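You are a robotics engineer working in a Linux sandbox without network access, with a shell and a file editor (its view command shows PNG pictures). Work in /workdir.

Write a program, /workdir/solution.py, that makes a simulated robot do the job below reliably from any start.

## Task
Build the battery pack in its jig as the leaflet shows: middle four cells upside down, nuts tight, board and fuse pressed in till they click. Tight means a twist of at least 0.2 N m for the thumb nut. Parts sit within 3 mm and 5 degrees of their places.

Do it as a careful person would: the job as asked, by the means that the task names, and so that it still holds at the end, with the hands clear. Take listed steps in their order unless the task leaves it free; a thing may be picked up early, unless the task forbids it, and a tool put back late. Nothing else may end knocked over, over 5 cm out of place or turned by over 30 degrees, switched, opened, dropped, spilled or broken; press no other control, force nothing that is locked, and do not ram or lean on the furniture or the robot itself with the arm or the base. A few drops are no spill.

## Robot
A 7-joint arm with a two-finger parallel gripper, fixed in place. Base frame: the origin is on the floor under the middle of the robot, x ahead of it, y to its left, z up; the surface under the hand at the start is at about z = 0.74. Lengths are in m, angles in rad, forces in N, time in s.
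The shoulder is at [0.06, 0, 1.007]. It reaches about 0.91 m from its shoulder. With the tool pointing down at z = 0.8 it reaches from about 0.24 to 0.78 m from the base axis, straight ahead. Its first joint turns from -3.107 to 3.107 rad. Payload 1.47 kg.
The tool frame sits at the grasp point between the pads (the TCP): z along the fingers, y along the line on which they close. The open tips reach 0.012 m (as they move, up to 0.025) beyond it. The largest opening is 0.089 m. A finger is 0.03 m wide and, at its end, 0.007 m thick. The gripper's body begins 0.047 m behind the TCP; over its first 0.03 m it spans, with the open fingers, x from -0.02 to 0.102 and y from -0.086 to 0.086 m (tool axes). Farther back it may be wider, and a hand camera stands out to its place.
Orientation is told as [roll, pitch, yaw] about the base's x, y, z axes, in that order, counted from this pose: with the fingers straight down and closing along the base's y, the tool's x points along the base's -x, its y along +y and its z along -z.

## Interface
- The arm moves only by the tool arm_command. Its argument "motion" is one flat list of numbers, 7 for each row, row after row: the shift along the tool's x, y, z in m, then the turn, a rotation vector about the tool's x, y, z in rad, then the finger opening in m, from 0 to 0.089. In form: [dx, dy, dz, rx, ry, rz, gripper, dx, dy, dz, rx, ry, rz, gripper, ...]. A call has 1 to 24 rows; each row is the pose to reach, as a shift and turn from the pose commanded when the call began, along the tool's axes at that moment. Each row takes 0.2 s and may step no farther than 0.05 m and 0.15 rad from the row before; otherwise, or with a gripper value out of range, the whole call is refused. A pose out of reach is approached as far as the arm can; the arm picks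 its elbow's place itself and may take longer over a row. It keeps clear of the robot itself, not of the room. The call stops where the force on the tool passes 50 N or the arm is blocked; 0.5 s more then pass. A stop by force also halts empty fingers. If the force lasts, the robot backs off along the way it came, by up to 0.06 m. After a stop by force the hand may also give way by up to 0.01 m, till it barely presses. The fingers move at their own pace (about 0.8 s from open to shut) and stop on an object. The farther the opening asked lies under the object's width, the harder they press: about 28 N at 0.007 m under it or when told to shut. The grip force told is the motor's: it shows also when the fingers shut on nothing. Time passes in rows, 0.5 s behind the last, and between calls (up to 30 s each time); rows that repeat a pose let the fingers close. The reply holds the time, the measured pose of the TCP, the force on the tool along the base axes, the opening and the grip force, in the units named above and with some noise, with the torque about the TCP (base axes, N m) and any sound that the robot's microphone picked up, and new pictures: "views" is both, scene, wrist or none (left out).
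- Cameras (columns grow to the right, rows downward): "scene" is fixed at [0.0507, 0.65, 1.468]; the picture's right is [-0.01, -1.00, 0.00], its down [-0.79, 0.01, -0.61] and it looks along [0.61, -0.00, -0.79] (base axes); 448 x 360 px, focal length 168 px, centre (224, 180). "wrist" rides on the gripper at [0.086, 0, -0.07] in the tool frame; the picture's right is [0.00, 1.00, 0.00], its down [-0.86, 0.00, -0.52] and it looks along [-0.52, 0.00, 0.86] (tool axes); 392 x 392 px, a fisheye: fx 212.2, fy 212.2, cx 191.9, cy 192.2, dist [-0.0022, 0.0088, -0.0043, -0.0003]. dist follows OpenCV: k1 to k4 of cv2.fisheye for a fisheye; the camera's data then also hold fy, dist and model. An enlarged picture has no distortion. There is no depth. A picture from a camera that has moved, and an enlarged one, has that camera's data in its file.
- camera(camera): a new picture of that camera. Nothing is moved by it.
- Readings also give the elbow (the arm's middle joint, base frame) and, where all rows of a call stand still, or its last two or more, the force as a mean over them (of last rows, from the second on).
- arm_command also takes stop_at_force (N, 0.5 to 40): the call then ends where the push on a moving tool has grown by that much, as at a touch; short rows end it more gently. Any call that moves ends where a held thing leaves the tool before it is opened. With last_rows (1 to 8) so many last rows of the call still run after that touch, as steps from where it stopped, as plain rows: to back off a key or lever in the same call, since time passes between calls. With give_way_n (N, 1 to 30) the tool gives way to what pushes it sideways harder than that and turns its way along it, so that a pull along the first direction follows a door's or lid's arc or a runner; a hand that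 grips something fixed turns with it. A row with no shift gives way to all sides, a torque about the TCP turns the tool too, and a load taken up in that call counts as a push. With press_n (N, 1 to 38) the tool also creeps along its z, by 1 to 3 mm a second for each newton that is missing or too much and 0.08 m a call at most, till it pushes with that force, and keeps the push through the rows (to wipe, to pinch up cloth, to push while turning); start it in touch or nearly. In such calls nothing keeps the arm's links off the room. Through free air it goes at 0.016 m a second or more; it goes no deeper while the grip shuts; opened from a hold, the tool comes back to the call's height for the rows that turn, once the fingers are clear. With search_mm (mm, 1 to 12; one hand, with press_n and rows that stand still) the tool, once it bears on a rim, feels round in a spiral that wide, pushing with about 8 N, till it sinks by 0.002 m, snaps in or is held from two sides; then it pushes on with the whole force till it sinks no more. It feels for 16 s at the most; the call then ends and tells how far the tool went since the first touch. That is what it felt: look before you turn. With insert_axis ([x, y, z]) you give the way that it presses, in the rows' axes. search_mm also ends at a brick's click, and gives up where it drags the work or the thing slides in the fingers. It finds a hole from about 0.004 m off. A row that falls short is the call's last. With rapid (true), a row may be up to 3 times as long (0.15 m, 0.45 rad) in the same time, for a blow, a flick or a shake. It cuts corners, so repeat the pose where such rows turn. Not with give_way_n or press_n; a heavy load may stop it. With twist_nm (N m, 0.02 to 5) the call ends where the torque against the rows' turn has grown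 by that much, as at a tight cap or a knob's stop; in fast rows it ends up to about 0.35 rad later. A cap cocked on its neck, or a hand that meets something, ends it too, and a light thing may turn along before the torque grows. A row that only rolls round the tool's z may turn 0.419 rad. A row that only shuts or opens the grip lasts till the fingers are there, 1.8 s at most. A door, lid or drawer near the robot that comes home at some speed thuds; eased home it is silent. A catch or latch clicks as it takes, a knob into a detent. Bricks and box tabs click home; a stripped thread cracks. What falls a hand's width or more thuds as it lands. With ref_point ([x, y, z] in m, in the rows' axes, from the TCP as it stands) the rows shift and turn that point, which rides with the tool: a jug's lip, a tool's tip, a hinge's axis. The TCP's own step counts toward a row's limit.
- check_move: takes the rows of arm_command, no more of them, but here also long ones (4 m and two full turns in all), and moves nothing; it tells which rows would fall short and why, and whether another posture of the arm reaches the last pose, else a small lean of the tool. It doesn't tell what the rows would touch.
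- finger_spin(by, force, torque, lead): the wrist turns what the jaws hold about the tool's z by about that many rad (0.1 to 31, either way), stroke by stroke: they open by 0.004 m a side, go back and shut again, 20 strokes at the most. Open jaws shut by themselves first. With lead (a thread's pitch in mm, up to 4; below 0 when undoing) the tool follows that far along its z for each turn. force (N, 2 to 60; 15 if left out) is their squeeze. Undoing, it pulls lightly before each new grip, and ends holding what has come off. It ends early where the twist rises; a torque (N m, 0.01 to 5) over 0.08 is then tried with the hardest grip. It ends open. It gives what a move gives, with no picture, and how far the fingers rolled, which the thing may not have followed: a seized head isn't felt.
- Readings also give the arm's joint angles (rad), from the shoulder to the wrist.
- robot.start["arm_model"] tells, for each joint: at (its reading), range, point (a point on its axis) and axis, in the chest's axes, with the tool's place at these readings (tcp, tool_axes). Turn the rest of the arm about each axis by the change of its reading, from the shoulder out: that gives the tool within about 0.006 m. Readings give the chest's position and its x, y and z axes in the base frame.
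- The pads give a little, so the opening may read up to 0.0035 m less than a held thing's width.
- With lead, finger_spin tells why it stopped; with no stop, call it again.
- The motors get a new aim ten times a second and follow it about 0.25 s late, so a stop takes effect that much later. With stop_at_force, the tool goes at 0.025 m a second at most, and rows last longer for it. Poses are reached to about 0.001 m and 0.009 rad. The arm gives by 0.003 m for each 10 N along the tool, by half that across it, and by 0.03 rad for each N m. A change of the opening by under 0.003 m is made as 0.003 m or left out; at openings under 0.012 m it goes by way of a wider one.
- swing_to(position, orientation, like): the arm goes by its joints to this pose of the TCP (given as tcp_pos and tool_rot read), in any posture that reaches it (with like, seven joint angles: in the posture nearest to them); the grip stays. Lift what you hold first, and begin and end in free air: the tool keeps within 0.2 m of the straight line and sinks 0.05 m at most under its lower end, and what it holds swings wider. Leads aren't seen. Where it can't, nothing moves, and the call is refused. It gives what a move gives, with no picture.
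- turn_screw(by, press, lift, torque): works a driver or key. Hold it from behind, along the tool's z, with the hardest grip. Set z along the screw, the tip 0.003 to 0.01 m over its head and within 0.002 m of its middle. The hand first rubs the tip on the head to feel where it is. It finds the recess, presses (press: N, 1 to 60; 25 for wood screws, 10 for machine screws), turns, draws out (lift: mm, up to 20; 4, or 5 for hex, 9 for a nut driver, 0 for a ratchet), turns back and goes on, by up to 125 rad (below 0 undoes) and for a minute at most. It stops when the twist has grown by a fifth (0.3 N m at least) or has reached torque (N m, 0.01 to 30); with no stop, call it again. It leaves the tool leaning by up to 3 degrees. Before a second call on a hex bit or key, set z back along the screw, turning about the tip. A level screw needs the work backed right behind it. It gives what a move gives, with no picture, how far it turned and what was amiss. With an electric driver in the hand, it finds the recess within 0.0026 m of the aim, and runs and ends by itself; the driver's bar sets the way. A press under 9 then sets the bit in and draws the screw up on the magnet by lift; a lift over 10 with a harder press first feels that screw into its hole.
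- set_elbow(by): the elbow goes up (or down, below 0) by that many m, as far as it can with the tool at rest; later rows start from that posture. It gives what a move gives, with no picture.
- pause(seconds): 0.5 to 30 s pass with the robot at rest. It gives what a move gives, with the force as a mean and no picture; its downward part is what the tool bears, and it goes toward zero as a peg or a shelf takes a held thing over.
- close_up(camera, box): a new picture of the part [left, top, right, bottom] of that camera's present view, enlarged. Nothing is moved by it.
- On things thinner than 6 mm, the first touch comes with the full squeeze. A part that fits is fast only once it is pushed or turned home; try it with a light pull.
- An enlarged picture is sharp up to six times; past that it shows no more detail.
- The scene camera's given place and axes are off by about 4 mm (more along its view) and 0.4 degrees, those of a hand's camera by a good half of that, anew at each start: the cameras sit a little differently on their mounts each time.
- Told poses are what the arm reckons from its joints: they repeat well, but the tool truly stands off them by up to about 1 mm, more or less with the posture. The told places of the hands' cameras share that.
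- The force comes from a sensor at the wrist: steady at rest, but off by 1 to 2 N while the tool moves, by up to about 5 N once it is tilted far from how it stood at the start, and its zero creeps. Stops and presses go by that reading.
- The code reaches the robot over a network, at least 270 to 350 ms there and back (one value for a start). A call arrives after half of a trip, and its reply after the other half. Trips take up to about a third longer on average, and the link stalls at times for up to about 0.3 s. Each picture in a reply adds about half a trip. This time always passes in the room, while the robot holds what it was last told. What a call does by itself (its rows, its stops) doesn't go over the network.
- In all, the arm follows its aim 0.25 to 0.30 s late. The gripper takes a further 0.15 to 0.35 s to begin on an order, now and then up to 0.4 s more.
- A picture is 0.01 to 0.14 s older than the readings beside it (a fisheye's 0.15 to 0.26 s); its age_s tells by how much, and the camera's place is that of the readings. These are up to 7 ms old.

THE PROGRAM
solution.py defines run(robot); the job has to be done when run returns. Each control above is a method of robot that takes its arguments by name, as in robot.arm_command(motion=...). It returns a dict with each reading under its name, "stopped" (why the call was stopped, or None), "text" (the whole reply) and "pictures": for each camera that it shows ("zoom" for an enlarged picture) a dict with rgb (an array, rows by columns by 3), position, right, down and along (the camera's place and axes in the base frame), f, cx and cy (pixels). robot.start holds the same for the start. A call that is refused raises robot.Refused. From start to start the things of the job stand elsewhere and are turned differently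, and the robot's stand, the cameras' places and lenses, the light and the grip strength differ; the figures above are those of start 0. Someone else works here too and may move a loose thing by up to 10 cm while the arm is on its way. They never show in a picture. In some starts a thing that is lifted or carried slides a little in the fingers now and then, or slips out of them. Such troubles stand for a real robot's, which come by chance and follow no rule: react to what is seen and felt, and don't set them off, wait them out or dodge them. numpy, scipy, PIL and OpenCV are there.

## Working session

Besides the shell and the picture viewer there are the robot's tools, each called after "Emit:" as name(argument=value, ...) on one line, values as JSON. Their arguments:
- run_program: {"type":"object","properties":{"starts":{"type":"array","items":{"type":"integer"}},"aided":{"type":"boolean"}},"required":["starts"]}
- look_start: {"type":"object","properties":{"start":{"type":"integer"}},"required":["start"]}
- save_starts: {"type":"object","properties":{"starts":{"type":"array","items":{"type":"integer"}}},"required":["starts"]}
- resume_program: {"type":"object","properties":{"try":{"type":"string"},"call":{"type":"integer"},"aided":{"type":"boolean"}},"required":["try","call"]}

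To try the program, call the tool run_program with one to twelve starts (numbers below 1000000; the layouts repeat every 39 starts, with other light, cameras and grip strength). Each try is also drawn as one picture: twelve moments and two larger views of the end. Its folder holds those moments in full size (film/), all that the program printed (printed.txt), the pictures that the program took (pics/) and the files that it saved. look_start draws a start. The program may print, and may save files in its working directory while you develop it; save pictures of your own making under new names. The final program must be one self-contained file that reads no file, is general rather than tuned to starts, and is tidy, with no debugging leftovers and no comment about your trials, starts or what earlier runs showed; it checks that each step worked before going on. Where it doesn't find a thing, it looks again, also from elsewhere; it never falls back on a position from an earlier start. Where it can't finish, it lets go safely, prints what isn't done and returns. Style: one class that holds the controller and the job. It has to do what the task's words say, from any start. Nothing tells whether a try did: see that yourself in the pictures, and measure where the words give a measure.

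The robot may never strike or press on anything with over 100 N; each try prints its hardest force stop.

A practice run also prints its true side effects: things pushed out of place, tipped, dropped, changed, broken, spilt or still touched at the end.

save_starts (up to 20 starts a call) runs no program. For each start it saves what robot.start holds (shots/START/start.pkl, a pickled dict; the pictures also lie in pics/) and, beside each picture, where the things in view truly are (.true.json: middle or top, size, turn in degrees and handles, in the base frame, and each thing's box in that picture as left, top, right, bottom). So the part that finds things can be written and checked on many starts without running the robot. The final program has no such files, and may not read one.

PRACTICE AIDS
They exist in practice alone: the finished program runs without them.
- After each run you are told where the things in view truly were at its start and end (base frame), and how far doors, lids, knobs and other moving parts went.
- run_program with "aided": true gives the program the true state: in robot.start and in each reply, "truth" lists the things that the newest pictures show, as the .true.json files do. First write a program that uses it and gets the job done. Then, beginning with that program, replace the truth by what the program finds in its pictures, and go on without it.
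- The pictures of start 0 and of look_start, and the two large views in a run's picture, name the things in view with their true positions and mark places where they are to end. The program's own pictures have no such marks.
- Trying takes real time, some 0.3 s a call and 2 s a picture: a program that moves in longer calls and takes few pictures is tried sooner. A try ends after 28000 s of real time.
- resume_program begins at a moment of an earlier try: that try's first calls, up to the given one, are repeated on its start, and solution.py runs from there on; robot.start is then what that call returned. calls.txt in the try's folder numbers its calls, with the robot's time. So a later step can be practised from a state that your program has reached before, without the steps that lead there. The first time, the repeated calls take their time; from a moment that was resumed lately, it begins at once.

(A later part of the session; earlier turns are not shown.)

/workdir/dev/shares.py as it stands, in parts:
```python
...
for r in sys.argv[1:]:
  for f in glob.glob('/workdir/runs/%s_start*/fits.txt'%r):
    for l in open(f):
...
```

```bash
cd /workdir; cat src/2_parts.py
```

```text
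# ---------------------------------------------------------------- the parts
#
# A part has marks (points, with the colours that they show) to find it by, and edges to measure it
# by. An edge point is a row: place, tangent, outward direction and the colour step that is expected
# from outside to inside (ANY where it isn't known). All sizes here are in mm.

MAT, GREY, DARK, RED, ORANGE, YELLOW, BLUE, TEAL, OTHER = (1 << k for k in range(9))
ANY = np.zeros(3)
BRIGHTER = np.ones(3) / 3
REDDER = np.array([1.0, -0.6, -0.4])
BLUER = np.array([0.0, -1.0, 1.0])
PALER = np.array([0.0, 0.4, 0.6])

POCKETS = [(x, y) for x in np.arange(-62.5, 63, 25) for y in (12.5, -12.5)]
STUDS = (-96, 96)


def but(colours):
    return 511 & ~colours


def circle(radius, z, count=8):
    return np.c_[radius * np.cos(turns(count)), radius * np.sin(turns(count)), np.full(count, z)] * MM


def border(hx, hy, z, nx, ny):
    return np.vstack([grid(np.linspace(-hx, hx, nx), (-hy, hy), [z]),
                      grid((-hx, hx), np.linspace(-hy, hy, ny + 2)[1:-1], [z])])


def edge_rows(points, tangent, outward, step):
    return np.hstack([np.broadcast_to(v, points.shape) for v in (points * MM, tangent, outward, step)])


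def line(a, b, outward, step, count):
    a, b = np.array(a, float), np.array(b, float)
    points = a + np.outer(np.arange(1, count + 1) / (count + 1), b - a)
    return edge_rows(points, (b - a) / norm(b - a), outward, step)


def ring(x, y, z, radius, step, count=16):
    out = circle(1 / MM, 0, count)
    return edge_rows(out * radius + [x, y, z], np.cross([0, 0, 1], out), out, step)


def rect(x0, x1, y0, y1, z, step, nx, ny):
    return np.vstack([line((x0, y0, z), (x1, y0, z), (0, -1, 0), step, nx),
                      line((x0, y1, z), (x1, y1, z), (0, 1, 0), step, nx),
                      line((x0, y0, z), (x0, y1, z), (-1, 0, 0), step, ny),
                      line((x1, y0, z), (x1, y1, z), (1, 0, 0), step, ny)])


def outline(low, high, eye, step, counts):
    """The edges of a block that stand against the background; counts for those along x, y and z."""
    ends, rows = np.array([low, high], float), [np.zeros((0, 12))]
    for k in np.nonzero(counts)[0]:
        i, j = (k + 1) % 3, (k + 2) % 3
        for si, sj in ((0, 0), (0, 1), (1, 0), (1, 1)):
            a, b, out = ends[0].copy(), ends[1].copy(), np.zeros(3)
            a[i] = b[i] = ends[si, i]
            a[j] = b[j] = ends[sj, j]
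            out[i], out[j] = 2 * si - 1, 2 * sj - 1
            if ((eye - a)[i] * out[i] > 0) != ((eye - a)[j] * out[j] > 0):
                rows.append(line(a, b, out, step, counts[k]))
    return np.vstack(rows)


def flanks(x, y, z0, z1, radius, eye, step, count):
    """The two lines along which an upright cylinder stands against the background."""
    way = eye[:2] - [x, y]
    if norm(way) < 1.5 * radius:
        return np.zeros((0, 12))
    angles = np.arctan2(way[1], way[0]) + np.array([-1, 1]) * np.arccos(radius / norm(way))
    outs = np.c_[np.cos(angles), np.sin(angles), [0, 0]]
    return np.vstack([line(o * radius + [x, y, z0], o * radius + [x, y, z1], o, step, count) for o in outs])


def facing(rows, eye):
    return rows[((eye * MM - rows[:, :3]) * rows[:, 6:9]).sum(1) > 0]


def jig_edges(eye):
    rows = [rect(104, 111, -26, 26, 25.8, REDDER, 2, 14)]
    rows += [ring(x, y, 25.8, 12.1, -BRIGHTER, 12) for x, y in POCKETS]
    for k, x in zip((-1, 1), STUDS):
        rows += [flanks(x, 0, 68, 90, 2.9, eye, ANY, 6), ring(x, 0, 62.8, 5.9, ANY, 12),
                 line((-105, 28 * k, 25.8), (105, 28 * k, 25.8), (0, k, 0), ANY, 20)]
    return rows


def cell_end(z, plus):
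    if plus:
        return [ring(0, 0, z, 9.55, REDDER, 24), ring(0, 0, z, 4.3, PALER, 12)]
    return [ring(0, 0, z, 9.75, ANY, 20), ring(0, 0, z, 8, BRIGHTER, 16)]


def cell_edges(eye):
    band = facing(ring(0, 0, 9.65, 10.45, PALER, 20), eye)
    band[:, 6:9] = 0, 0, -1
    rows = [flanks(0, 0, 2, 68, 10.45, eye, ANY, 14), band]
    for z, plus, seen in ((69.6, True, eye[2] > 80), (0.4, False, eye[2] < -10)):
        rows += cell_end(z, plus) if seen else [facing(ring(0, 0, z, 10.3, ANY, 24), eye)]
    return rows


def upper_edges(eye):
    return [outline((-112, -28, 0), (112, 28, 14), eye, ANY, (24, 8, 0)),
            rect(104, 111, -26, 26, 14, REDDER, 2, 12),
            rect(-75, 23.8, -25, 25, 14, ANY, 10, 8), rect(26.2, 75, -25, 25, 14, ANY, 5, 8),
            *[ring(x, 0, 14, 3.55, ANY, 10) for x in STUDS]]


def strip_edges(eye, half):
    rows = [rect(-half, half, -23.9, 23.9, 1.4, REDDER, int(half / 2), 12)]
    if abs(eye[1]) > 0.1 * eye[2]:
        y = np.sign(eye[1])
        rows += [line((-5.5, y, 20), (5.5, y, 20), (0, 0, 1), -BRIGHTER, 8),
                 line((8 * y, y, 4), (8 * y, y, 17), (y, 0, 0), -BRIGHTER, 6),
                 line((-8 * y, y, 4), (-8 * y, y, 17), (-y, 0, 0), -BRIGHTER, 6)]
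    return rows


def lid_edges(eye):
    return [outline((-112, -28, 0), (112, 28, 5), eye, ANY, (24, 8, 0)),
            rect(105, 111, -26, 26, 5, np.array([0, -1, 0]), 2, 12),
            *[rect(x - 9.6, x + 9.6, -2.6, 2.6, 5, ANY, 6, 2) for x in (-25, 50)],
            *[ring(x, 0, 5, 3.55, ANY, 10) for x in STUDS]]


def nut_edges(eye):
    slope = eye[2] / norm(eye)
    rows = [ring(0, 0, 15 * (slope > 0), 3.35, ANY, 14)] if abs(slope) > 0.15 else []
    if slope > 0.6:
        return rows + [ring(0, 0, 15, 12.1, ANY, 28)]
    hub = facing(ring(0, 0, 0, 7.5, ANY, 20), eye)
    if slope < -0.6:
        return rows + [hub, ring(0, 0, 4, 12.1, ANY, 28)]
    hub = hub[~hides(box(-12, 12, -12, 12, 4, 15), eye * MM, hub[:, :3])]
    return rows + [hub, flanks(0, 0, 4, 15, 12.9, eye, ANY, 5),
                   *[facing(ring(0, 0, z, 12.3, ANY, 28), eye) for z in (4.1, 14.9)]]


def board_edges(eye):
    rows = [outline((-52, -22, 4), (52, 22, 5.6), eye, BLUER, (22, 10, 0))]
    rows += [line((-23, 13.1 * k, 18.8), (1, 13.1 * k, 18.8), (0, k, 0), BRIGHTER, 6) for k in (-1, 1)]
    rows += [rect(x - 8, x + 8, y - 0.8, y + 0.8, 10.8, np.array([1, 0, -0.3]), 4, 1)
             for x in (-37.5, 37.5) for y in (-3.5, 3.5)]
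    return rows


def fuse_edges(eye):
    body = outline((-1.95, -9.15, 6.7), (1.95, 9.15, 14), eye, REDDER, (0, 10 * (eye[2] > 6), 4))
    head = outline((-2.7, -9.4, 16.7), (2.7, 9.4, 19.08), eye, REDDER, (0, 6, 0))
    rows = [body[body[:, 8] <= 0], head[head[:, 8] > 0]]
    for y in (-4.6, 4.6):
        blade = outline((-0.3, y - 2.65, 0), (0.3, y + 2.65, 6.5), eye, ANY, (0, 5, 3))
        blade = blade[blade[:, 8] <= 0]
        rows.append(blade[~hides(box(-2.1, 2.1, -9.3, 9.3, 6.5, 19), eye * MM, blade[:, :3])])
    return rows


def socket_edges(eye):
    near = np.sign(eye[0])
    rows = [outline((-5, -12, -2.7), (5, 12, 6.5), eye, ANY, (0, 0, 6))]
    for k in (-1, 1):
        rows += [line((5 * k, -7.5, 6.5), (5 * k, 7.5, 6.5), (k, 0, 0), BRIGHTER * k * near, 8),
                 line((1.8 * k, -7.5, 6.5), (1.8 * k, 7.5, 6.5), (k, 0, 0), -BRIGHTER, 6),
                 line((-5, 8.8 * k, 6.5), (5, 8.8 * k, 6.5), (0, k, 0), -BRIGHTER, 4)]
    return rows


def leaflet_edges(eye):
    return [line((-215, 0, 2), (215, 0, 2), (0, -1, 0), BRIGHTER, 30),
            *[line((215 * k, 0, 2), (215 * k, 70, 133), (k, 0, 0), BRIGHTER, 10) for k in (-1, 1)]]


def part(name, edges, solids, marks, symmetry=1, rest=np.eye(4), grasps=(), rough=(), sure=0.74):
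    """A kind of thing, resting in one way.

    symmetry is the number of equal turns about its z (0 where it is round), and rest its pose over
    the surface. Its grasps serve to put it into the pack, the rough ones only to move it about.
    It counts as seen where its marks agree with a picture by a share of sure.
    """
    points = np.vstack([skin(solid, 0.011) for solid in solids])
    return SimpleNamespace(name=name, edges=edges, solids=solids, marks=marks, symmetry=symmetry, rest=rest,
                           grasps=list(grasps), rough=list(rough), sure=sure, skin=points,
                           corners=np.array(list(product(*zip(points.min(0), points.max(0))))))


def strip(name, half):
    return part(name, lambda eye: strip_edges(eye, half),
                [box(-half, half, -24, 24, 0, 1.5), box(-8, 8, -1, 1, 0, 20)],
                [(border(half - 4, 20, 1.5, int(half / 5), 3), ORANGE),
                 (grid((-half - 4, half + 4), (-16, -8, 0, 8, 16), [1.5]), but(ORANGE)),
                 (grid(np.linspace(6 - half, half - 6, 6), (-28, 28), [1.5]), but(ORANGE))], 2,
                grasps=top_grasps(2, 7, leans=TILTS),
                rough=top_grasps(2, 5, leans=FAR) + top_grasps(16, 4, leans=TILTS + FAR, frame=CROSSWISE)
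                + top_grasps(16, 4, leans=product((0, 15, -15, 30), (8, -8, 15, -15)), frame=CROSSWISE))


def cell(name, marks, **more):
    return part(name, cell_edges, [box(-10.5, 10.5, -10.5, 10.5, 0, 70, 10.5)], marks, 0, **more)


def tipped_nut(rest, grasps):
    """A nut that doesn't stand on its hub. Its grasps serve to turn it over by a quarter."""
    return part(NUT.name, nut_edges, NUT.solids, NUT.marks, 0, rest, grasps,
                top_grasps(26, 2, leans=TILTS + FAR, frame=inv(rest)))


TILTS = [(tilt, 0) for tilt in (0, 10, -10, 20, -20, 30)]
FAR = [(38, 0), (46, 0), (54, 0)]
ROLLS = [(tilt, roll) for roll in (4, -4, 8, -8) for tilt in (0, 12, -12, 24)]
CROSSWISE = pose(yaw=np.pi / 2)
UPSIDE_DOWN = pose(z=0.07, yaw=np.pi) @ pitch(180)
CELL_LYING = pose(z=0.0105) @ LYING @ pose(z=-0.035)
FUSE_LYING = pose(z=0.0022) @ pitch(87.5) @ pose(z=-0.012)
ON_EDGE = pose(z=0.013) @ pitch(-90) @ pose(z=-0.0095)
ON_HEAD = pose(z=0.015, yaw=np.pi) @ pitch(180)
BAND = grid([-9], (-5.5, -2, 2, 5.5), (3, 6.5))
PLUS_END = [slant_grasp(21, tilt, 61, 7) for tilt in (60, 50, 65)]
TO_LAY = [slant_grasp(21, 45, 64, 7)]
TO_TIP = [top_grasps(56, 1.5, (0, 20, -20), [heading], [(50, 0)]) for heading in (0, np.pi)]
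TO_TOPPLE = top_grasps(84, -6, headings=[0], frame=CROSSWISE)  # as much room as the hand sweeps to topple the fuse
MINUS_END = [slant_grasp(21, tilt, 61, 7, UPSIDE_DOWN) for tilt in (60, 50, 65)]

LEAFLET = part("leaflet", leaflet_edges,
               [box(-218, 218, 0.53 * z - 1, 160, z, z + np.clip(z, 7.5, 30))
                for z in (0, 7.5, 15, *range(30, 270, 30))],
               [(grid(np.linspace(-190, 190, 9), [4], [8]), GREY),
                (np.vstack([grid((-207, 207), [0.53 * z], [z]) for z in (15, 35, 55, 75)]), GREY),
                (grid(np.linspace(-200, 200, 11), [-14], [0]), MAT),
                (np.vstack([grid((-230, 230), [0.53 * z - 4], [z]) for z in (5, 20, 35)]), MAT)])
JIG = part("jig", jig_edges,
           [box(-140, 140, -40, 40, -8, 5), box(-120, 120, -37, 37, 0, 12), box(-112, 112, -28, 28, 0, 26),
            *[box(x - 6, x + 6, -6, 6, 0, 63, 6) for x in STUDS],
            *[box(x - 3, x + 3, -3, 3, 0, 93, 3) for x in STUDS]],
           [(grid([107.5], (-20, -14, 14, 20), [26]), RED),
            (grid((-104, -84, 84), (-20, -14, 14, 20), [26]), DARK),
            (grid((-132, 132), (-14, -7, 7, 14), [0]), GREY | YELLOW),
            (grid((-90, -45, 0, 45, 90), (-56, 56), [5]), but(DARK))], rest=pose(z=0.008), sure=0.6)
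TRAY = part("tray", lambda eye: [outline((-87, -66, 0), (87, 66, 21), eye, BRIGHTER, (20, 16, 0))],
            [box(-87, 87, -66, 66, 0, 21)],
            [(border(82, 61, 21, 7, 4), GREY | TEAL | RED), (grid((-42, 0, 42), (-21, 21), [21]), but(MAT)),
             (grid((-98, 98), (-40, -20, 0, 20, 40), [10]), but(GREY)),
             (grid((-60, -30, 0, 30, 60), (-77, 77), [10]), but(GREY))], 2, sure=0.7)
REST = part("lid rest", lambda eye: [outline((-90, -20, -18), (150, 20, 0), eye, BRIGHTER, (24, 6, 0))],
            [box(-90, 150, -20, 20, -18, 0), box(115, 150, -20, 20, 0, 8)],
            [(grid(np.linspace(-84, 144, 12), (-14, 0, 14), [0]), GREY),
             (grid(np.linspace(-80, 140, 8), (-26, 26), [-5]), but(GREY)),
             (grid((-98, 158), (-10, 0, 10), [-5]), but(GREY))], rest=pose(z=0.018))
CELL = cell("cell", [(circle(6.5, 70), RED), (circle(13.5, 70), but(RED)), (grid([0], [0], (20, 35, 50)), but(MAT))],
            grasps=top_grasps(21, 59, headings=[0]) + top_grasps(21, 56, headings=[0], leans=TILTS[1::2]),
            rough=top_grasps(21, 52, headings=[0], leans=FAR), sure=0.9)
LYING_CELL = cell("lying cell", [(grid([-9], (-5, 0, 5), (63, 59, 13)), TEAL), (BAND, DARK),
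                                 (grid([-10], [0], np.linspace(20, 52, 5)), TEAL | DARK | GREY),
                                 (np.vstack([grid([0], (-15, 15), (6, 20, 35, 50, 64)), grid([0], (-4, 4), (-9, 79))]),
                                  but(TEAL))],
                  rest=CELL_LYING, grasps=PLUS_END + MINUS_END,
                  rough=top_grasps(21, 3, (0, 20, -20), leans=TILTS + ROLLS + FAR, frame=inv(CELL_LYING))
                  + top_grasps(70, 3, (0, 7, -7, 12, -12), leans=TILTS + FAR, frame=inv(CELL_LYING) @ CROSSWISE))
UPPER = part("upper cell holder", upper_edges,
             [box(-112, 112, -28, 28, 0, 9.2), *[box(-112, 112, y, y + 3, 0, 14) for y in (-28, 25)],
              *[box(*ends, -28, 28, 0, 14) for ends in ((-112, -75), (23.8, 26.2), (75, 112))]],
             [(grid([107.5], (-20, -10, 0, 10, 20), [14]), RED),
              (grid((-106, -85, 85), (-21, -12, 12, 21), [14]), GREY),
              (grid((-50, -25, 0, 50), [0], [9]), GREY), (border(121, 37, 7, 8, 2), but(GREY))],
             grasps=top_grasps(56, 2, (0, 20, -20, 40, -40), leans=TILTS[:3] + ROLLS),
             rough=top_grasps(56, 2, (60, -60, 85, -85), leans=TILTS + ROLLS))
LID = part("clamp lid", lid_edges, [box(-112, 112, -28, 28, 0, 5)],
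           [(grid([108], (-20, -10, 0, 10, 20), [5]), RED | ORANGE),
            (grid(np.linspace(-106, 96, 8), (-21, 21), [5]), YELLOW), (border(119, 35, 3, 8, 2), but(YELLOW))],
           grasps=top_grasps(56, -3, (0, 20, -20, 40, -40)) + top_grasps(56, 0.8, (0, 20, -20))
           + top_grasps(56, -6, (0, 30, -30), leans=TILTS[1:3] + ROLLS),
           rough=top_grasps(56, 0.8, (50, -50, 80, -80), leans=TILTS + ROLLS))
BOARD = part("circuit board", board_edges,
             [box(-52, 52, -22, 22, 0, 5.6), box(-23, 1, -13.1, 13.1, 0, 18.8), box(11, 21, -12, 12, 0, 14.8)],
             [(np.vstack([grid((-47, -36, 36, 47), (-17, 17), [5.6]), grid((-48, 48), (-10, 10), [5.6])]), BLUE),
              (grid((-19, -11, -3), (-9, 0, 9), [17]), GREY), (grid([16], (-8, -3, 3, 8), [14.8]), DARK),
              (border(57, 27, 4, 6, 2), but(BLUE))],
             grasps=top_grasps(26.2, 8, [-11], leans=TILTS),
             rough=top_grasps(26.2, 7.5, [-11], leans=FAR + ROLLS)
             + [grasp for along, heading in ((-10, 0), (10, np.pi))
                for grasp in top_grasps(44, 7.5, [along], [heading], FAR[1:], pose(-0.001) @ CROSSWISE)])
LONG_STRIP, SHORT_STRIP = strip("long copper strip", 48.2), strip("short copper strip", 23.2)
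NUT = part("thumb nut", nut_edges, [box(-13, 13, -13, 13, 0, 15, 13)],
           [(np.vstack([circle(8.5, 15, 10), circle(4, 15)]), YELLOW), (circle(17, 15, 12), but(YELLOW))], 0,
           grasps=top_grasps(26, 4, headings=[0]), rough=top_grasps(26, 2, headings=[0], leans=TILTS[1:] + FAR),
           sure=0.85)
NUT_ON_EDGE = tipped_nut(ON_EDGE, [slant_grasp(26, 66, 0.5, -1.5, LYING), slant_grasp(26, 62, 2.5, -1.5, LYING)])
NUT_ON_HEAD = tipped_nut(ON_HEAD, [slant_grasp(26, 66, 0, -1, ON_HEAD @ LYING)])
FUSE = part("fuse", fuse_edges, [box(-2.8, 2.8, -9.6, 9.6, 6.5, 19), box(-0.4, 0.4, -7.3, 7.3, 0, 6.5)],
            [(grid([-2], (-6.5, 0, 6.5), (9, 12.5, 16.5)), ORANGE), (grid([0], (-4.6, 4.6), (1.8, 3.6)), GREY),
             (grid([0], (-14, 14), (9, 12.5, 16)), but(ORANGE | RED)),
             (grid([0], (-5, 5), (1.5, 24)), but(ORANGE | RED))],
            2, FUSE_LYING, [slant_grasp(19, tilt, 15.3, 1.6) for tilt in (62, 57)],
            top_grasps(19, 0.8, (1, 9, -7), leans=TILTS[:1], frame=inv(FUSE_LYING))
            + top_grasps(19, 0.8, [1], leans=TILTS[1:] + FAR, frame=inv(FUSE_LYING), deep=4), sure=0.9)
PACK = part("finished pack", None, [box(-112, 112, -28, 28, 0, 98)], [])
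SOCKET = part("fuse socket", socket_edges, [box(-5, 5, -12, 12, -2.7, 6.5)], [])
FUSE_BODY = np.array([2.4, 9.3, 6.2]) * MM
TUMBLED = part("tumbled fuse", lambda eye: [np.zeros((0, 12))], [box(-8, 8, -8, 8, -6, 6, 8)],
               [(circle(2.5, 0, 6), ORANGE), (circle(18, 0, 16), but(ORANGE | RED))], 1, pose(z=0.009), sure=0.95)

# Things are sought in this order: what may hide or carry another comes first.
SOUGHT = [LEAFLET, JIG, TRAY, CELL, UPPER, LID, REST, BOARD, LYING_CELL, LONG_STRIP, SHORT_STRIP, NUT, FUSE, TUMBLED]
```

```bash
cd /workdir; cat src/3_vision.py
```

```text
# ---------------------------------------------------------------- pictures

MAT_COLOUR = np.array([76, 130, 102]) / 255
PLAN_REACH = 0.42
PERCHED = [0.005, 0.005, 0.005, 0.1, 0.1, 0.1]


def camera_pose(picture):
    T = np.eye(4)
    T[:3, :3] = Rotation.from_matrix(np.c_[picture["right"], picture["down"], picture["along"]]).as_matrix()
    T[:3, 3] = picture["position"]
    return T


def make_view(picture, camera):
    return SimpleNamespace(image=picture["rgb"].astype(np.float32) / 255, camera=camera, blockers=[],
                           f=np.array([picture["f"], picture.get("fy", picture["f"])]),
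                           centre=np.array([picture["cx"], picture["cy"]]) - 0.5,
                           dist=picture["dist"] if picture.get("model") == "fisheye" else None)


def bent(dist, angle):
    return np.polyval([*dist[::-1], 1], angle ** 2)


def project(view, points):
    p = (points - view.camera[:3, 3]) @ view.camera[:3, :3]
    if view.dist is None:
        return view.centre + view.f * p[..., :2] / np.maximum(p[..., 2:], 1e-6)
    radius = norm(p[..., :2], axis=-1, keepdims=True) + 1e-12
    angle = np.arctan2(radius, p[..., 2:])
    return view.centre + view.f * p[..., :2] / radius * angle * bent(view.dist, np.minimum(angle, 1.3))


def rays(view, pixels):
    """Unit rays through these pixels, in the camera's axes."""
    xy = (pixels - view.centre) / view.f
    radius = norm(xy, axis=-1, keepdims=True) + 1e-12
    angle = np.arctan(radius) if view.dist is None else radius / bent(view.dist, radius / bent(view.dist, radius))
    return np.concatenate([xy / radius * np.sin(angle), np.cos(angle)], -1)


def in_picture(view, points):
    pixels = project(view, points)
    inside = (pixels > 4).all(-1) & (pixels < np.array(view.image.shape[1::-1]) - 5).all(-1)
    return inside if view.dist is None else inside & (norm(pixels - view.centre, axis=-1) < 1.0 * view.f[0])


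def hidden(blockers, eye, points):
    """Which points are hidden from the eye by these blockers, each a thing, its pose and its solids."""
    result = np.zeros(points.shape[:-1], bool)
    for _, T, solids in blockers:
        back = inv(T)
        local_eye, local = apply(back, eye), apply(back, points)
        for solid in solids:
            result |= hides(solid, local_eye, local)
    return result


def in_sight(view, points, owner=None):
    """Which points are in the picture and hidden by nothing that is known, but for their owner."""
    others = [entry for entry in view.blockers if entry[0] is not owner or owner is None]
    return in_picture(view, points) & ~hidden(others, view.camera[:3, 3], points)


def steep(view, points, slope):
    """Which points lie no farther aside of the camera than this many times their depth under it."""
    way = points - view.camera[:3, 3]
    return norm(way[:, :2], axis=1) < -way[:, 2] * slope


def colours_of(image):
    """The colour class of each pixel, with the green mat as the standard for cast and exposure."""
    r, g, b = np.moveaxis(image, -1, 0)
    green = (g > 1.3 * r) & (g > 1.08 * b) & (g > 0.2)
    if green.sum() > 2000:
        image = image * (MAT_COLOUR / np.median(image[green], 0)).astype(np.float32)
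    hue, strength, value = np.moveaxis(cv2.cvtColor(image, cv2.COLOR_RGB2HSV), -1, 0)
    classes = np.array([RED, ORANGE, YELLOW, OTHER, MAT, TEAL, BLUE, OTHER, RED], np.uint16)
    colours = classes[np.digitize(hue, [11, 36, 70, 115, 170, 203, 250, 330])]
    colours[strength < 0.23] = GREY
    colours[(value < 0.2) | ((value < 0.38) & (strength < 0.3))] = DARK
    return colours


def shows(view, points, colours):
    """The share of these points that show one of these colours."""
    pixels = project(view, points)[None].astype(np.float32)
    return (cv2.remap(colours_of(view.image), pixels, None, cv2.INTER_NEAREST) & colours > 0).mean()


def plan_of(view, covered):
    """The picture's colours laid out on the table's plane, a mm to a pixel; 0 where nothing shows."""
    steps = np.arange(-PLAN_REACH, PLAN_REACH, MM)
    x, y = np.meshgrid(steps + view.camera[0, 3], steps + view.camera[1, 3], indexing="ij")
    pixels = project(view, np.stack([x, y, np.full_like(x, TABLE)], -1)).astype(np.float32)
    shown = cv2.remap((~covered).astype(np.uint8), pixels, None, cv2.INTER_NEAREST) > 0
    image = cv2.remap(cv2.GaussianBlur(view.image, (0, 0), 0.5), pixels, None, cv2.INTER_LINEAR)
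    colours = colours_of(image * shown[..., None]) * shown
    colours[[0, -1]] = colours[:, [0, -1]] = 0
    return colours


def on_plan(view, places, heights):
    """The plan's colours for points at these places (x + iy) and heights."""
    eye, last = view.camera[:3, 3], len(view.plan) - 1
    scale = (eye[2] - TABLE) / np.maximum(eye[2] - heights, 0.01) / MM
    at = (places - eye[0] - 1j * eye[1]) * scale + (PLAN_REACH / MM + 0.5) * (1 + 1j)
    return view.plan[np.clip(at.real, 0, last).astype(int), np.clip(at.imag, 0, last).astype(int)]


def match(view, points, colours, spots, yaws):
    """The share of these marks that show their colours, for each spot and yaw."""
    places = (points[:, 0] + 1j * points[:, 1]) * np.exp(1j * yaws)[:, None] + spots @ [[1], [1j]]
    shown = on_plan(view, places, points[:, 2])
    return ((shown & colours) > 0).sum(1) / np.maximum((shown > 0).sum(1), 0.75 * len(points))


def candidates(view, part, height, least):
    """Poses, best first, at which the marks of a part resting at this height agree with the view."""
    rest, symmetry = raised(part.rest, height), part.symmetry if upright(part.rest) else 1
    marks = [(apply(rest, points), colours) for points, colours in part.marks]
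    (anchor, *_), colour = marks[0]
    size = max(norm(points[:, :2], axis=1).max() for points, _ in marks)
    stride = int(np.clip(size / 0.012, 2, 6))
    area = (view.plan & colour > 0).astype(np.uint8)
    if size > 0.03:
        area -= cv2.erode(area, np.ones((19, 19), np.uint8))
    eye = view.camera[:3, 3]
    seeds = np.argwhere(area[::stride, ::stride]) * stride * MM - PLAN_REACH
    seeds = seeds * (eye[2] - anchor[2]) / (eye[2] - TABLE) + eye[:2]
    count = int(np.clip(size / 0.0012, 24, 120)) // symmetry if symmetry else 1
    yaws = np.repeat(turns(count) / max(symmetry, 1), len(seeds))
    arm = (anchor[0] + 1j * anchor[1]) * np.exp(1j * yaws)
    spots, score = np.tile(seeds, (count, 1)) - np.c_[arm.real, arm.imag], np.ones(len(yaws))
    for group in marks:
        score = score * match(view, *group, spots, yaws)
        spots, yaws, score = spots[score > least], yaws[score > least], score[score > least]
    found = []
    while len(score) and len(found) < 20:
        best = score.argmax()
        near = norm(spots - spots[best], axis=1) < max(0.5 * size, 0.012)
        turn = wrap((yaws - yaws[best]) * symmetry) / max(symmetry, 1)
        alike = near & (score > 0.85 * score[best]) & (np.abs(turn) < 0.4)
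        found.append((score[best], pose(*spots[alike].mean(0), 0, yaws[best] + turn[alike].mean()) @ rest))
        spots, yaws, score = spots[~near], yaws[~near], score[~near]
    return found


def agreement(views, part, poses):
    """How well a part's marks show their colours in all the views, for each of these poses."""
    score = np.clip(poses[:, 2, :3] @ part.rest[2, :3], 0, 1)
    for view, (points, colours) in product(views, part.marks):
        x, y, z = np.moveaxis(poses[:, :3, :3] @ points.T + poses[:, :3, 3:], 1, 0)
        score = score * (0.1 + 0.9 * (on_plan(view, x + 1j * y, z) & colours > 0).mean(1))
    return score


def perches(views, part, near):
    """The poses, high up or leaning and near a point, at which a part agrees best with these views."""
    starts = [(score, T) for view, height in product(views, np.arange(0.01, 0.11, 0.015))
              for score, T in candidates(view, part, TABLE + height, 0.15)[:5] if apart(T, pose(*near)) < 0.2]
    random, middle, found = np.random.default_rng(0), pose(*part.corners.mean(0)), []
    steps = [np.array([middle @ twist(step) @ inv(middle) for step in random.normal(0, size, (60, 6)) * PERCHED])
             for size in np.geomspace(2, 0.15, 14)]
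    for _, T in sorted(starts, key=lambda start: -start[0])[:30]:
        poses = T[None]
        for step in steps:
            poses = np.vstack([poses, *(poses[:, None] @ step)])
            poses = poses[np.argsort(-agreement(views, part, poses))[:5]]
        found.append(poses[0])
    return sorted(found, key=lambda T: -agreement(views, part, T[None])[0])[:8]


def is_certain(thing):
    """Whether a thing has been measured, or seen at one place from two sides, and nothing speaks against it."""
    spread = max((norm(eye - thing.eyes[0]) for eye in thing.eyes), default=0)
    return not thing.doubts and (thing.in_pack or thing.score > 1 or spread > 0.05)


def stray_teal(views, points):
    """For each point, how much the views speak for teal there that no drawing and no known cell explains."""
    shown = [on_plan(view, points[:, 0] + 1j * points[:, 1], points[:, 2]) for view in views]
    likely = (np.equal(shown, TEAL).sum(0) > 0) & (np.equal(shown, MAT).sum(0) < 2)
    merit, points = np.where(likely, 0.0, -1.0), points[likely]
    for view, colours in zip(views, shown):
        eye, colours = view.camera[:3, 3], colours[likely]
        known = [entry for entry in view.blockers if entry[0] and is_certain(entry[0])]
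        behind = eye + (points - eye) * ((TABLE - eye[2]) / (points[:, 2:] - eye[2]))
        explained = hidden([entry for entry in known if entry[0].part in (CELL, LYING_CELL, LEAFLET)], eye, behind)
        value = np.select([colours == TEAL, colours == 0, colours & (DARK | GREY | RED) > 0],
                          [1 - 0.75 * explained, 0, -0.4], -1)
        merit[likely] += value * ~hidden(known, eye, points) / len(views)
    return np.maximum(merit, -0.3)


def stray_cells(views, near):
    """The poses near a point, best first and at any slope, at which a cell would explain stray teal."""
    xs = np.arange(-220, 221, 5)
    points = grid(xs, xs, np.arange(0, 125, 5)) + [*near[:2], TABLE]
    merit = gaussian_filter(stray_teal(views, points).reshape(len(xs), len(xs), -1), 1.0)
    middles = points[np.argsort(-merit.ravel())[:600]]
    attitudes = np.array([pose(yaw=yaw) @ pitch(90 - slope) for slope in range(0, 91, 10)
                          for yaw in turns(max(1, round(36 * np.cos(np.radians(slope)))))])
    lines = middles[:, None, None] + attitudes[:, None, :3, 2] * np.linspace(-0.026, 0.026, 7)[:, None]
    scores = map_coordinates(merit, np.moveaxis(lines - points[0], -1, 0) / 0.005, order=1, cval=-0.3).mean(2)
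    found = []
    while len(found) < 6 and scores.max() > 0.05:
        i, k = np.unravel_index(scores.argmax(), scores.shape)
        found.append(pose(*middles[i]) @ attitudes[k])
        if not found[1:]: print('   stray', scores.max().round(2), middles[i], attitudes[k][:3, 2].round(2))  #DBG
        scores[np.ix_(norm(middles - middles[i], axis=1) < 0.012,
                      np.abs(attitudes[:, :3, 2] @ attitudes[k, :3, 2]) > 0.95)] = -1
    return [T @ twist([0, 0, 0, flip, 0, 0]) @ pose(z=-0.04) for T, flip in product(found, (0, np.pi))]


def trace(view, thing, T, reach):
    """Seeks a thing's edges in a view, within reach (m) of where the pose T puts them.

    Gives the edge points that are in sight, for each the normal (camera axes) of the plane of sight
    through the edge that was found, and whether one was found.
    """
    eye = view.camera[:3, 3]
    rows = np.vstack(thing.part.edges(apply(inv(T), eye) / MM))
    rows = rows[in_sight(view, apply(T, rows[:, :3]), thing)]
    if not len(rows):
        return rows[:, :3], rows[:, :3], np.zeros(0, bool)
    points = apply(T, rows[:, :3])
    pixels = project(view, points)
    along = project(view, points + 1e-4 * rows[:, 3:6] @ T[:3, :3].T) - pixels
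    along /= norm(along, axis=1, keepdims=True) + 1e-12
    across = along[:, ::-1] * [1, -1]
    outward = project(view, points + 1e-4 * rows[:, 6:9] @ T[:3, :3].T) - pixels
    across *= np.where((outward * across).sum(1, keepdims=True) < 0, -1, 1)
    reach = max(1.5, reach * view.f[0] / norm(points - eye, axis=1).mean())
    offsets = np.arange(-reach - 1.5, reach + 1.6, 0.5)
    at = pixels[:, None] + offsets[:, None] * across[:, None]
    profile = sum(cv2.remap(view.image, (at + k * along[:, None]).astype(np.float32), None, cv2.INTER_CUBIC)
                  for k in (-1, 0, 1)) / 3
    step, offsets = profile[:, :-4] - profile[:, 4:], offsets[3:-3]
    step = np.where(rows[:, 9:].any(1)[:, None], (step * rows[:, None, 9:]).sum(2), norm(step, axis=2) / 1.7)
    before, here, after = step[:, :-2], step[:, 1:-1], step[:, 2:]
    peaks = here * (here >= before) * (here > after)
    best = np.arange(len(rows)), (peaks * np.exp(-0.5 * (offsets / reach) ** 2)).argmax(1)
    bend = np.minimum(before[best] - 2 * here[best] + after[best], -1e-6)
    hit = pixels + (offsets[best[1]] + np.clip((before[best] - after[best]) / bend, -1, 1) / 4)[:, None] * across
    normals = np.cross(rays(view, hit - along), rays(view, hit + along))
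    return rows[:, :3], normals / (norm(normals, axis=1, keepdims=True) + 1e-12), peaks[best] > 0.035


def misses(view, T, points, normals):
    """By how many pixels points miss their planes of sight, and how a twist of the base frame about
    its origin changes that."""
    points, normals = apply(T, points), normals @ view.camera[:3, :3].T
    way = points - view.camera[:3, 3]
    scale = view.f[0] / norm(way, axis=1)
    return (way * normals).sum(1) * scale, points, normals * scale[:, None]


def slopes(frame, points, normals):
    """The change of the misses with a twist of the points in this frame."""
    return np.c_[normals @ frame[:3, :3], np.cross(points - frame[:3, 3], normals) @ frame[:3, :3]]


def weights(view, miss, found, points, reach):
    width = np.maximum(0.6, 0.35 * reach * view.f[0] / norm(points - view.camera[:3, 3], axis=1))
    return found / (1 + (miss / width) ** 2) ** 2 / width ** 2


def fit(views, thing, T, slack, reach=0.004, frame=None):
    """Fits a thing's edges to views, from the pose T on. Gives the pose and the share of edges met.

    slack tells how far it may shift and turn on each axis of the frame (else: level, at the thing).
    """
    frame = pose(*T[:3, 3]) if frame is None else frame
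    stiffness, change = 1 / np.maximum(slack, 1e-7) ** 2, np.zeros(6)
    start = inv(frame) @ T
    for reach in np.geomspace(reach, 0.0005, 4):
        traces = [trace(view, thing, T, reach) for view in views]
        for _ in range(4):
            normal, pull, met = np.diag(stiffness), -stiffness * change, []
            for view, (local, normals, found) in zip(views, traces):
                miss, points, normals = misses(view, T, local, normals)
                J = slopes(frame @ pose(*change[:3]), points, normals)
                w = weights(view, miss, found, points, reach) * min(1, 12 / max(len(miss), 1))
                normal, pull = normal + J.T @ (J * w[:, None]), pull - J.T @ (w * miss)
                met += list(found & (np.abs(miss) < 0.6 + view.f[0] / 1000))
            change = change + np.linalg.solve(normal, pull)
            T = frame @ twist(change) @ start
    return T, sum(met) / max(len(met), 15)


def best_fit(view, thing, guesses, slack, reach):
    return max((fit([view], thing, guess, slack, reach) for guess in guesses), key=lambda result: result[1])


def fit_cells(views, guesses):
    """Poses of a cell, with their shares, that are fitted from these guesses and then either way round."""
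    cell = SimpleNamespace(part=LYING_CELL)
    rough = sorted((fit(views, cell, T, PERCHED, 0.007) for T in guesses), key=lambda result: -result[1])
    return [fit(views, cell, T @ flip @ pose(z=along), PERCHED)
            for (T, _), flip, along in product(rough[:3], (np.eye(4), UPSIDE_DOWN), (0, 0.005, -0.005))]


def on_sight(view, T, point, height):
    """A pose, shifted along the line of sight through one of its points till that point is at this height."""
    seen = apply(T, point)
    way = view.camera[:3, 3] - seen
    return pose(*way / way[2] * (height - seen[2])) @ T


def nut_guesses(view, T):
    """Poses on its hub, head and edge at which a nut would show about where it does at the pose T."""
    seen, floor = apply(T, [0, 0, 0.0095]), apply(T, NUT.corners)[:, 2].min()
    way, guesses = view.camera[:3, 3] - seen, []
    for rest, yaws in ((NUT.rest, [0]), (ON_HEAD, [0]), (ON_EDGE, turns(12))):
        place = seen + way / way[2] * (floor + apply(rest, [0, 0, 0.0095])[2] - seen[2])
        guesses += [pose(*(place + shift)[:2], floor, yaw) @ rest
                    for yaw, shift in product(yaws, [np.zeros(3), *circle(4.5, 0, 6 if len(yaws) == 1 else 3)])]
    return guesses


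def patch_planes(view, colours, near):
    """Outward normals of planes of sight that touch the patch of these colours next to a point."""
    mask = cv2.morphologyEx((colours_of(view.image) & colours > 0).astype(np.uint8), cv2.MORPH_OPEN, np.ones((5, 5)))
    _, labels, stats, middles = cv2.connectedComponentsWithStats(mask)
    merit = stats[1:, cv2.CC_STAT_AREA] / (norm(middles[1:] - project(view, near), axis=1) + 40) ** 2
    if not len(merit):
        return np.zeros((0, 3))
    pixels, outs = np.argwhere(labels == merit.argmax() + 1)[:, ::-1], circle(1 / MM, 0, 24)[:, :2]
    rim, along = pixels[(pixels @ outs.T).argmax(0)], outs[:, ::-1] * [1, -1]
    normals = np.cross(rays(view, rim - along), rays(view, rim + along))
    return normals / norm(normals, axis=1, keepdims=True) @ view.camera[:3, :3].T


def fit_block(views, half, colours, near):
    """The pose of a block, with these half sizes, that fills its patches in the views, and its miss (m)."""
    normals = [patch_planes(view, colours, near) for view in views]
    if min(map(len, normals)) == 0:
        return pose(*near), np.inf
    offsets = np.concatenate([n @ view.camera[:3, 3] for n, view in zip(normals, views)])
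    normals, attitudes = np.vstack(normals), Rotation.random(20000, random_state=0).as_matrix()
    offsets = offsets - np.abs(normals @ attitudes) @ half
    middles = offsets @ np.linalg.pinv(normals).T
    miss = np.abs(middles @ normals.T - offsets).mean(1)
    T = pose(*middles[miss.argmin()])
    T[:3, :3] = attitudes[miss.argmin()]
    return T, miss.min()


def fit_mount(views, jig):
    """Fits the jig's pose and the error of the camera's mount to views from several sides.

    Each view also gets a small error of its own, as the arm doesn't stand quite where it reckons.
    """
    told, T, error = [view.camera for view in views], jig.pose, np.zeros((len(views) + 1, 6))
    slack = np.r_[[0.01] * 3, 1e-7, 1e-7, 0.05, [0.002] * 3, [0.004] * 3,
                  np.tile([0.0002] * 3 + [0.0003] * 3, len(views))]
    guesses = [pose(*shift) @ T for shift in grid((-7, 0, 7), (-7, 0, 7), [0])]
    apparent = [best_fit(view, jig, guesses, [0.005, 0.005, 0.005, 0.005, 0.005, 0.05], 0.005)[0] for view in views]
    traces = [trace(view, jig, seen, 0.001) for view, seen in zip(views, apparent)]
    for reach in (0.02, 0.002, 0.001, 0.0006, 0.0005):
        for _ in range(4):
            normal, pull, met = np.diag(1 / slack ** 2), -np.r_[np.zeros(6), error.ravel()] / slack ** 2, []
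            for k, (view, (local, normals, found)) in enumerate(zip(views, traces)):
                miss, points, normals = misses(view, T, local, normals)
                J = np.zeros((len(miss), len(slack)))
                J[:, :6] = slopes(T, points, normals)
                J[:, 6:12] = J[:, 12 + 6 * k:18 + 6 * k] = -slopes(view.camera, points, normals)
                w = weights(view, miss, found, points, reach)
                normal, pull = normal + J.T @ (J * w[:, None]), pull - J.T @ (w * miss)
                met += list(found & (np.abs(miss) < 1))
            change = np.linalg.solve(normal, pull)
            T, error = T @ twist(change[:6]), error + change[6:].reshape(-1, 6)
            for view, camera, own in zip(views, told, error[1:]):
                view.camera = camera @ twist(error[0] + own)
        traces = [trace(view, jig, T, min(reach, 0.001)) for view in views]
    print('mount', (error[0] * 1000).round(2), 'own', np.abs(error[1:] * 1000).max(0).round(2))  #DBG
    return T, twist(error[0]), np.mean(met)
```

```bash
cd /workdir; for r in runs/06[01]_* runs/059_*; do grep -H "hold.*strip" $r/fits.txt 2>/dev/null | sed 's/runs\///; s/\/fits.txt//; s/copper strip//' | awk '{print}' ; done | cut -c1-190 | awk '{ s=0; for(i=1;i<=NF;i++) if($i=="share") s=$(i+1); if (s<0.72) print }' | head -70; cat dev/shares.py; cat mk.py | head -50
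```

```text
060_start27:  [43] hold short  share 0.67 change [ 0.4  0.  -0.1] [-0.  0. -0.] at [0.5463 0.3242 0.8102] | vs short copper [-0.7  0.2  0.2] tilt 0
061_start198:  [473] hold short  share 0.64 change [ 0.2 -0.1 -0.3] [ 0. -0. -0.] at [0.5036 0.3455 0.8461] | vs short copper [ 0.6 -0.5  0.1] tilt 0
061_start206:  [486] hold short  share 0.69 change [-0.1  0.2 -0.4] [-0.  0.  0.] at [ 0.599  -0.2602  0.8457] | vs short copper [0.  0.8 0.7] tilt 0
import sys,glob,re,collections,numpy as np
D=collections.defaultdict(list)
for r in sys.argv[1:]:
  for f in glob.glob('/workdir/runs/%s_start*/fits.txt'%r):
    for l in open(f):
        m=re.match(r'\s*\[(\d+)\] (\w+) (.*?) share ([\d.]+)',l)
        D[m[2],m[3]].append(float(m[4]))
for k in sorted(D):
    v=np.sort(D[k]); print(k,len(v),'low',v[:6],'pct',np.percentile(v,[10,50]).round(2))
#!/usr/bin/env python3
"mk.py [--from RUN STEP] [--last K] [--hook FILE] : dev build"
import sys,glob,base64,pickle,zlib,subprocess
sys.path.insert(0,'/workdir/dev')
from show import rundir
a=sys.argv[1:]
lib=''.join(open(f).read() for f in sorted(glob.glob('/workdir/src/[1-6]_*.py')))
open('/workdir/dev/lib.py','w').write(lib)
s=lib+open('/workdir/src/9_dev.py').read()
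if '--from' in a:
    i=a.index('--from'); run=rundir(a[i+1])
    raw=open('%s/state%02d.bin'%(run,int(a[i+2])),'rb').read()
    print('resume',run.split('/')[-1],'call',pickle.loads(zlib.decompress(raw))[1])
    s=s.replace('RESUME = None','RESUME = %r'%base64.b64encode(raw))
if '--last' in a: s=s.replace('LAST = None','LAST = %d'%int(a[a.index('--last')+1]))
if '--skip' in a: s=s.replace('SKIP = ()','SKIP = '+a[a.index('--skip')+1])
if '--tries' in a: s=s.replace('ATTEMPTS = 7','ATTEMPTS = '+a[a.index('--tries')+1])
if '--once' in a: s=s.replace('ATTEMPTS = 7','ATTEMPTS = 1')
if '--hook' in a: s+='\n'+open(a[a.index('--hook')+1]).read()+'\nHOOK = hook\n'
open('/workdir/solution.py','w').write(s); compile(s,'solution.py','exec'); print('ok',len(s.splitlines()))
```

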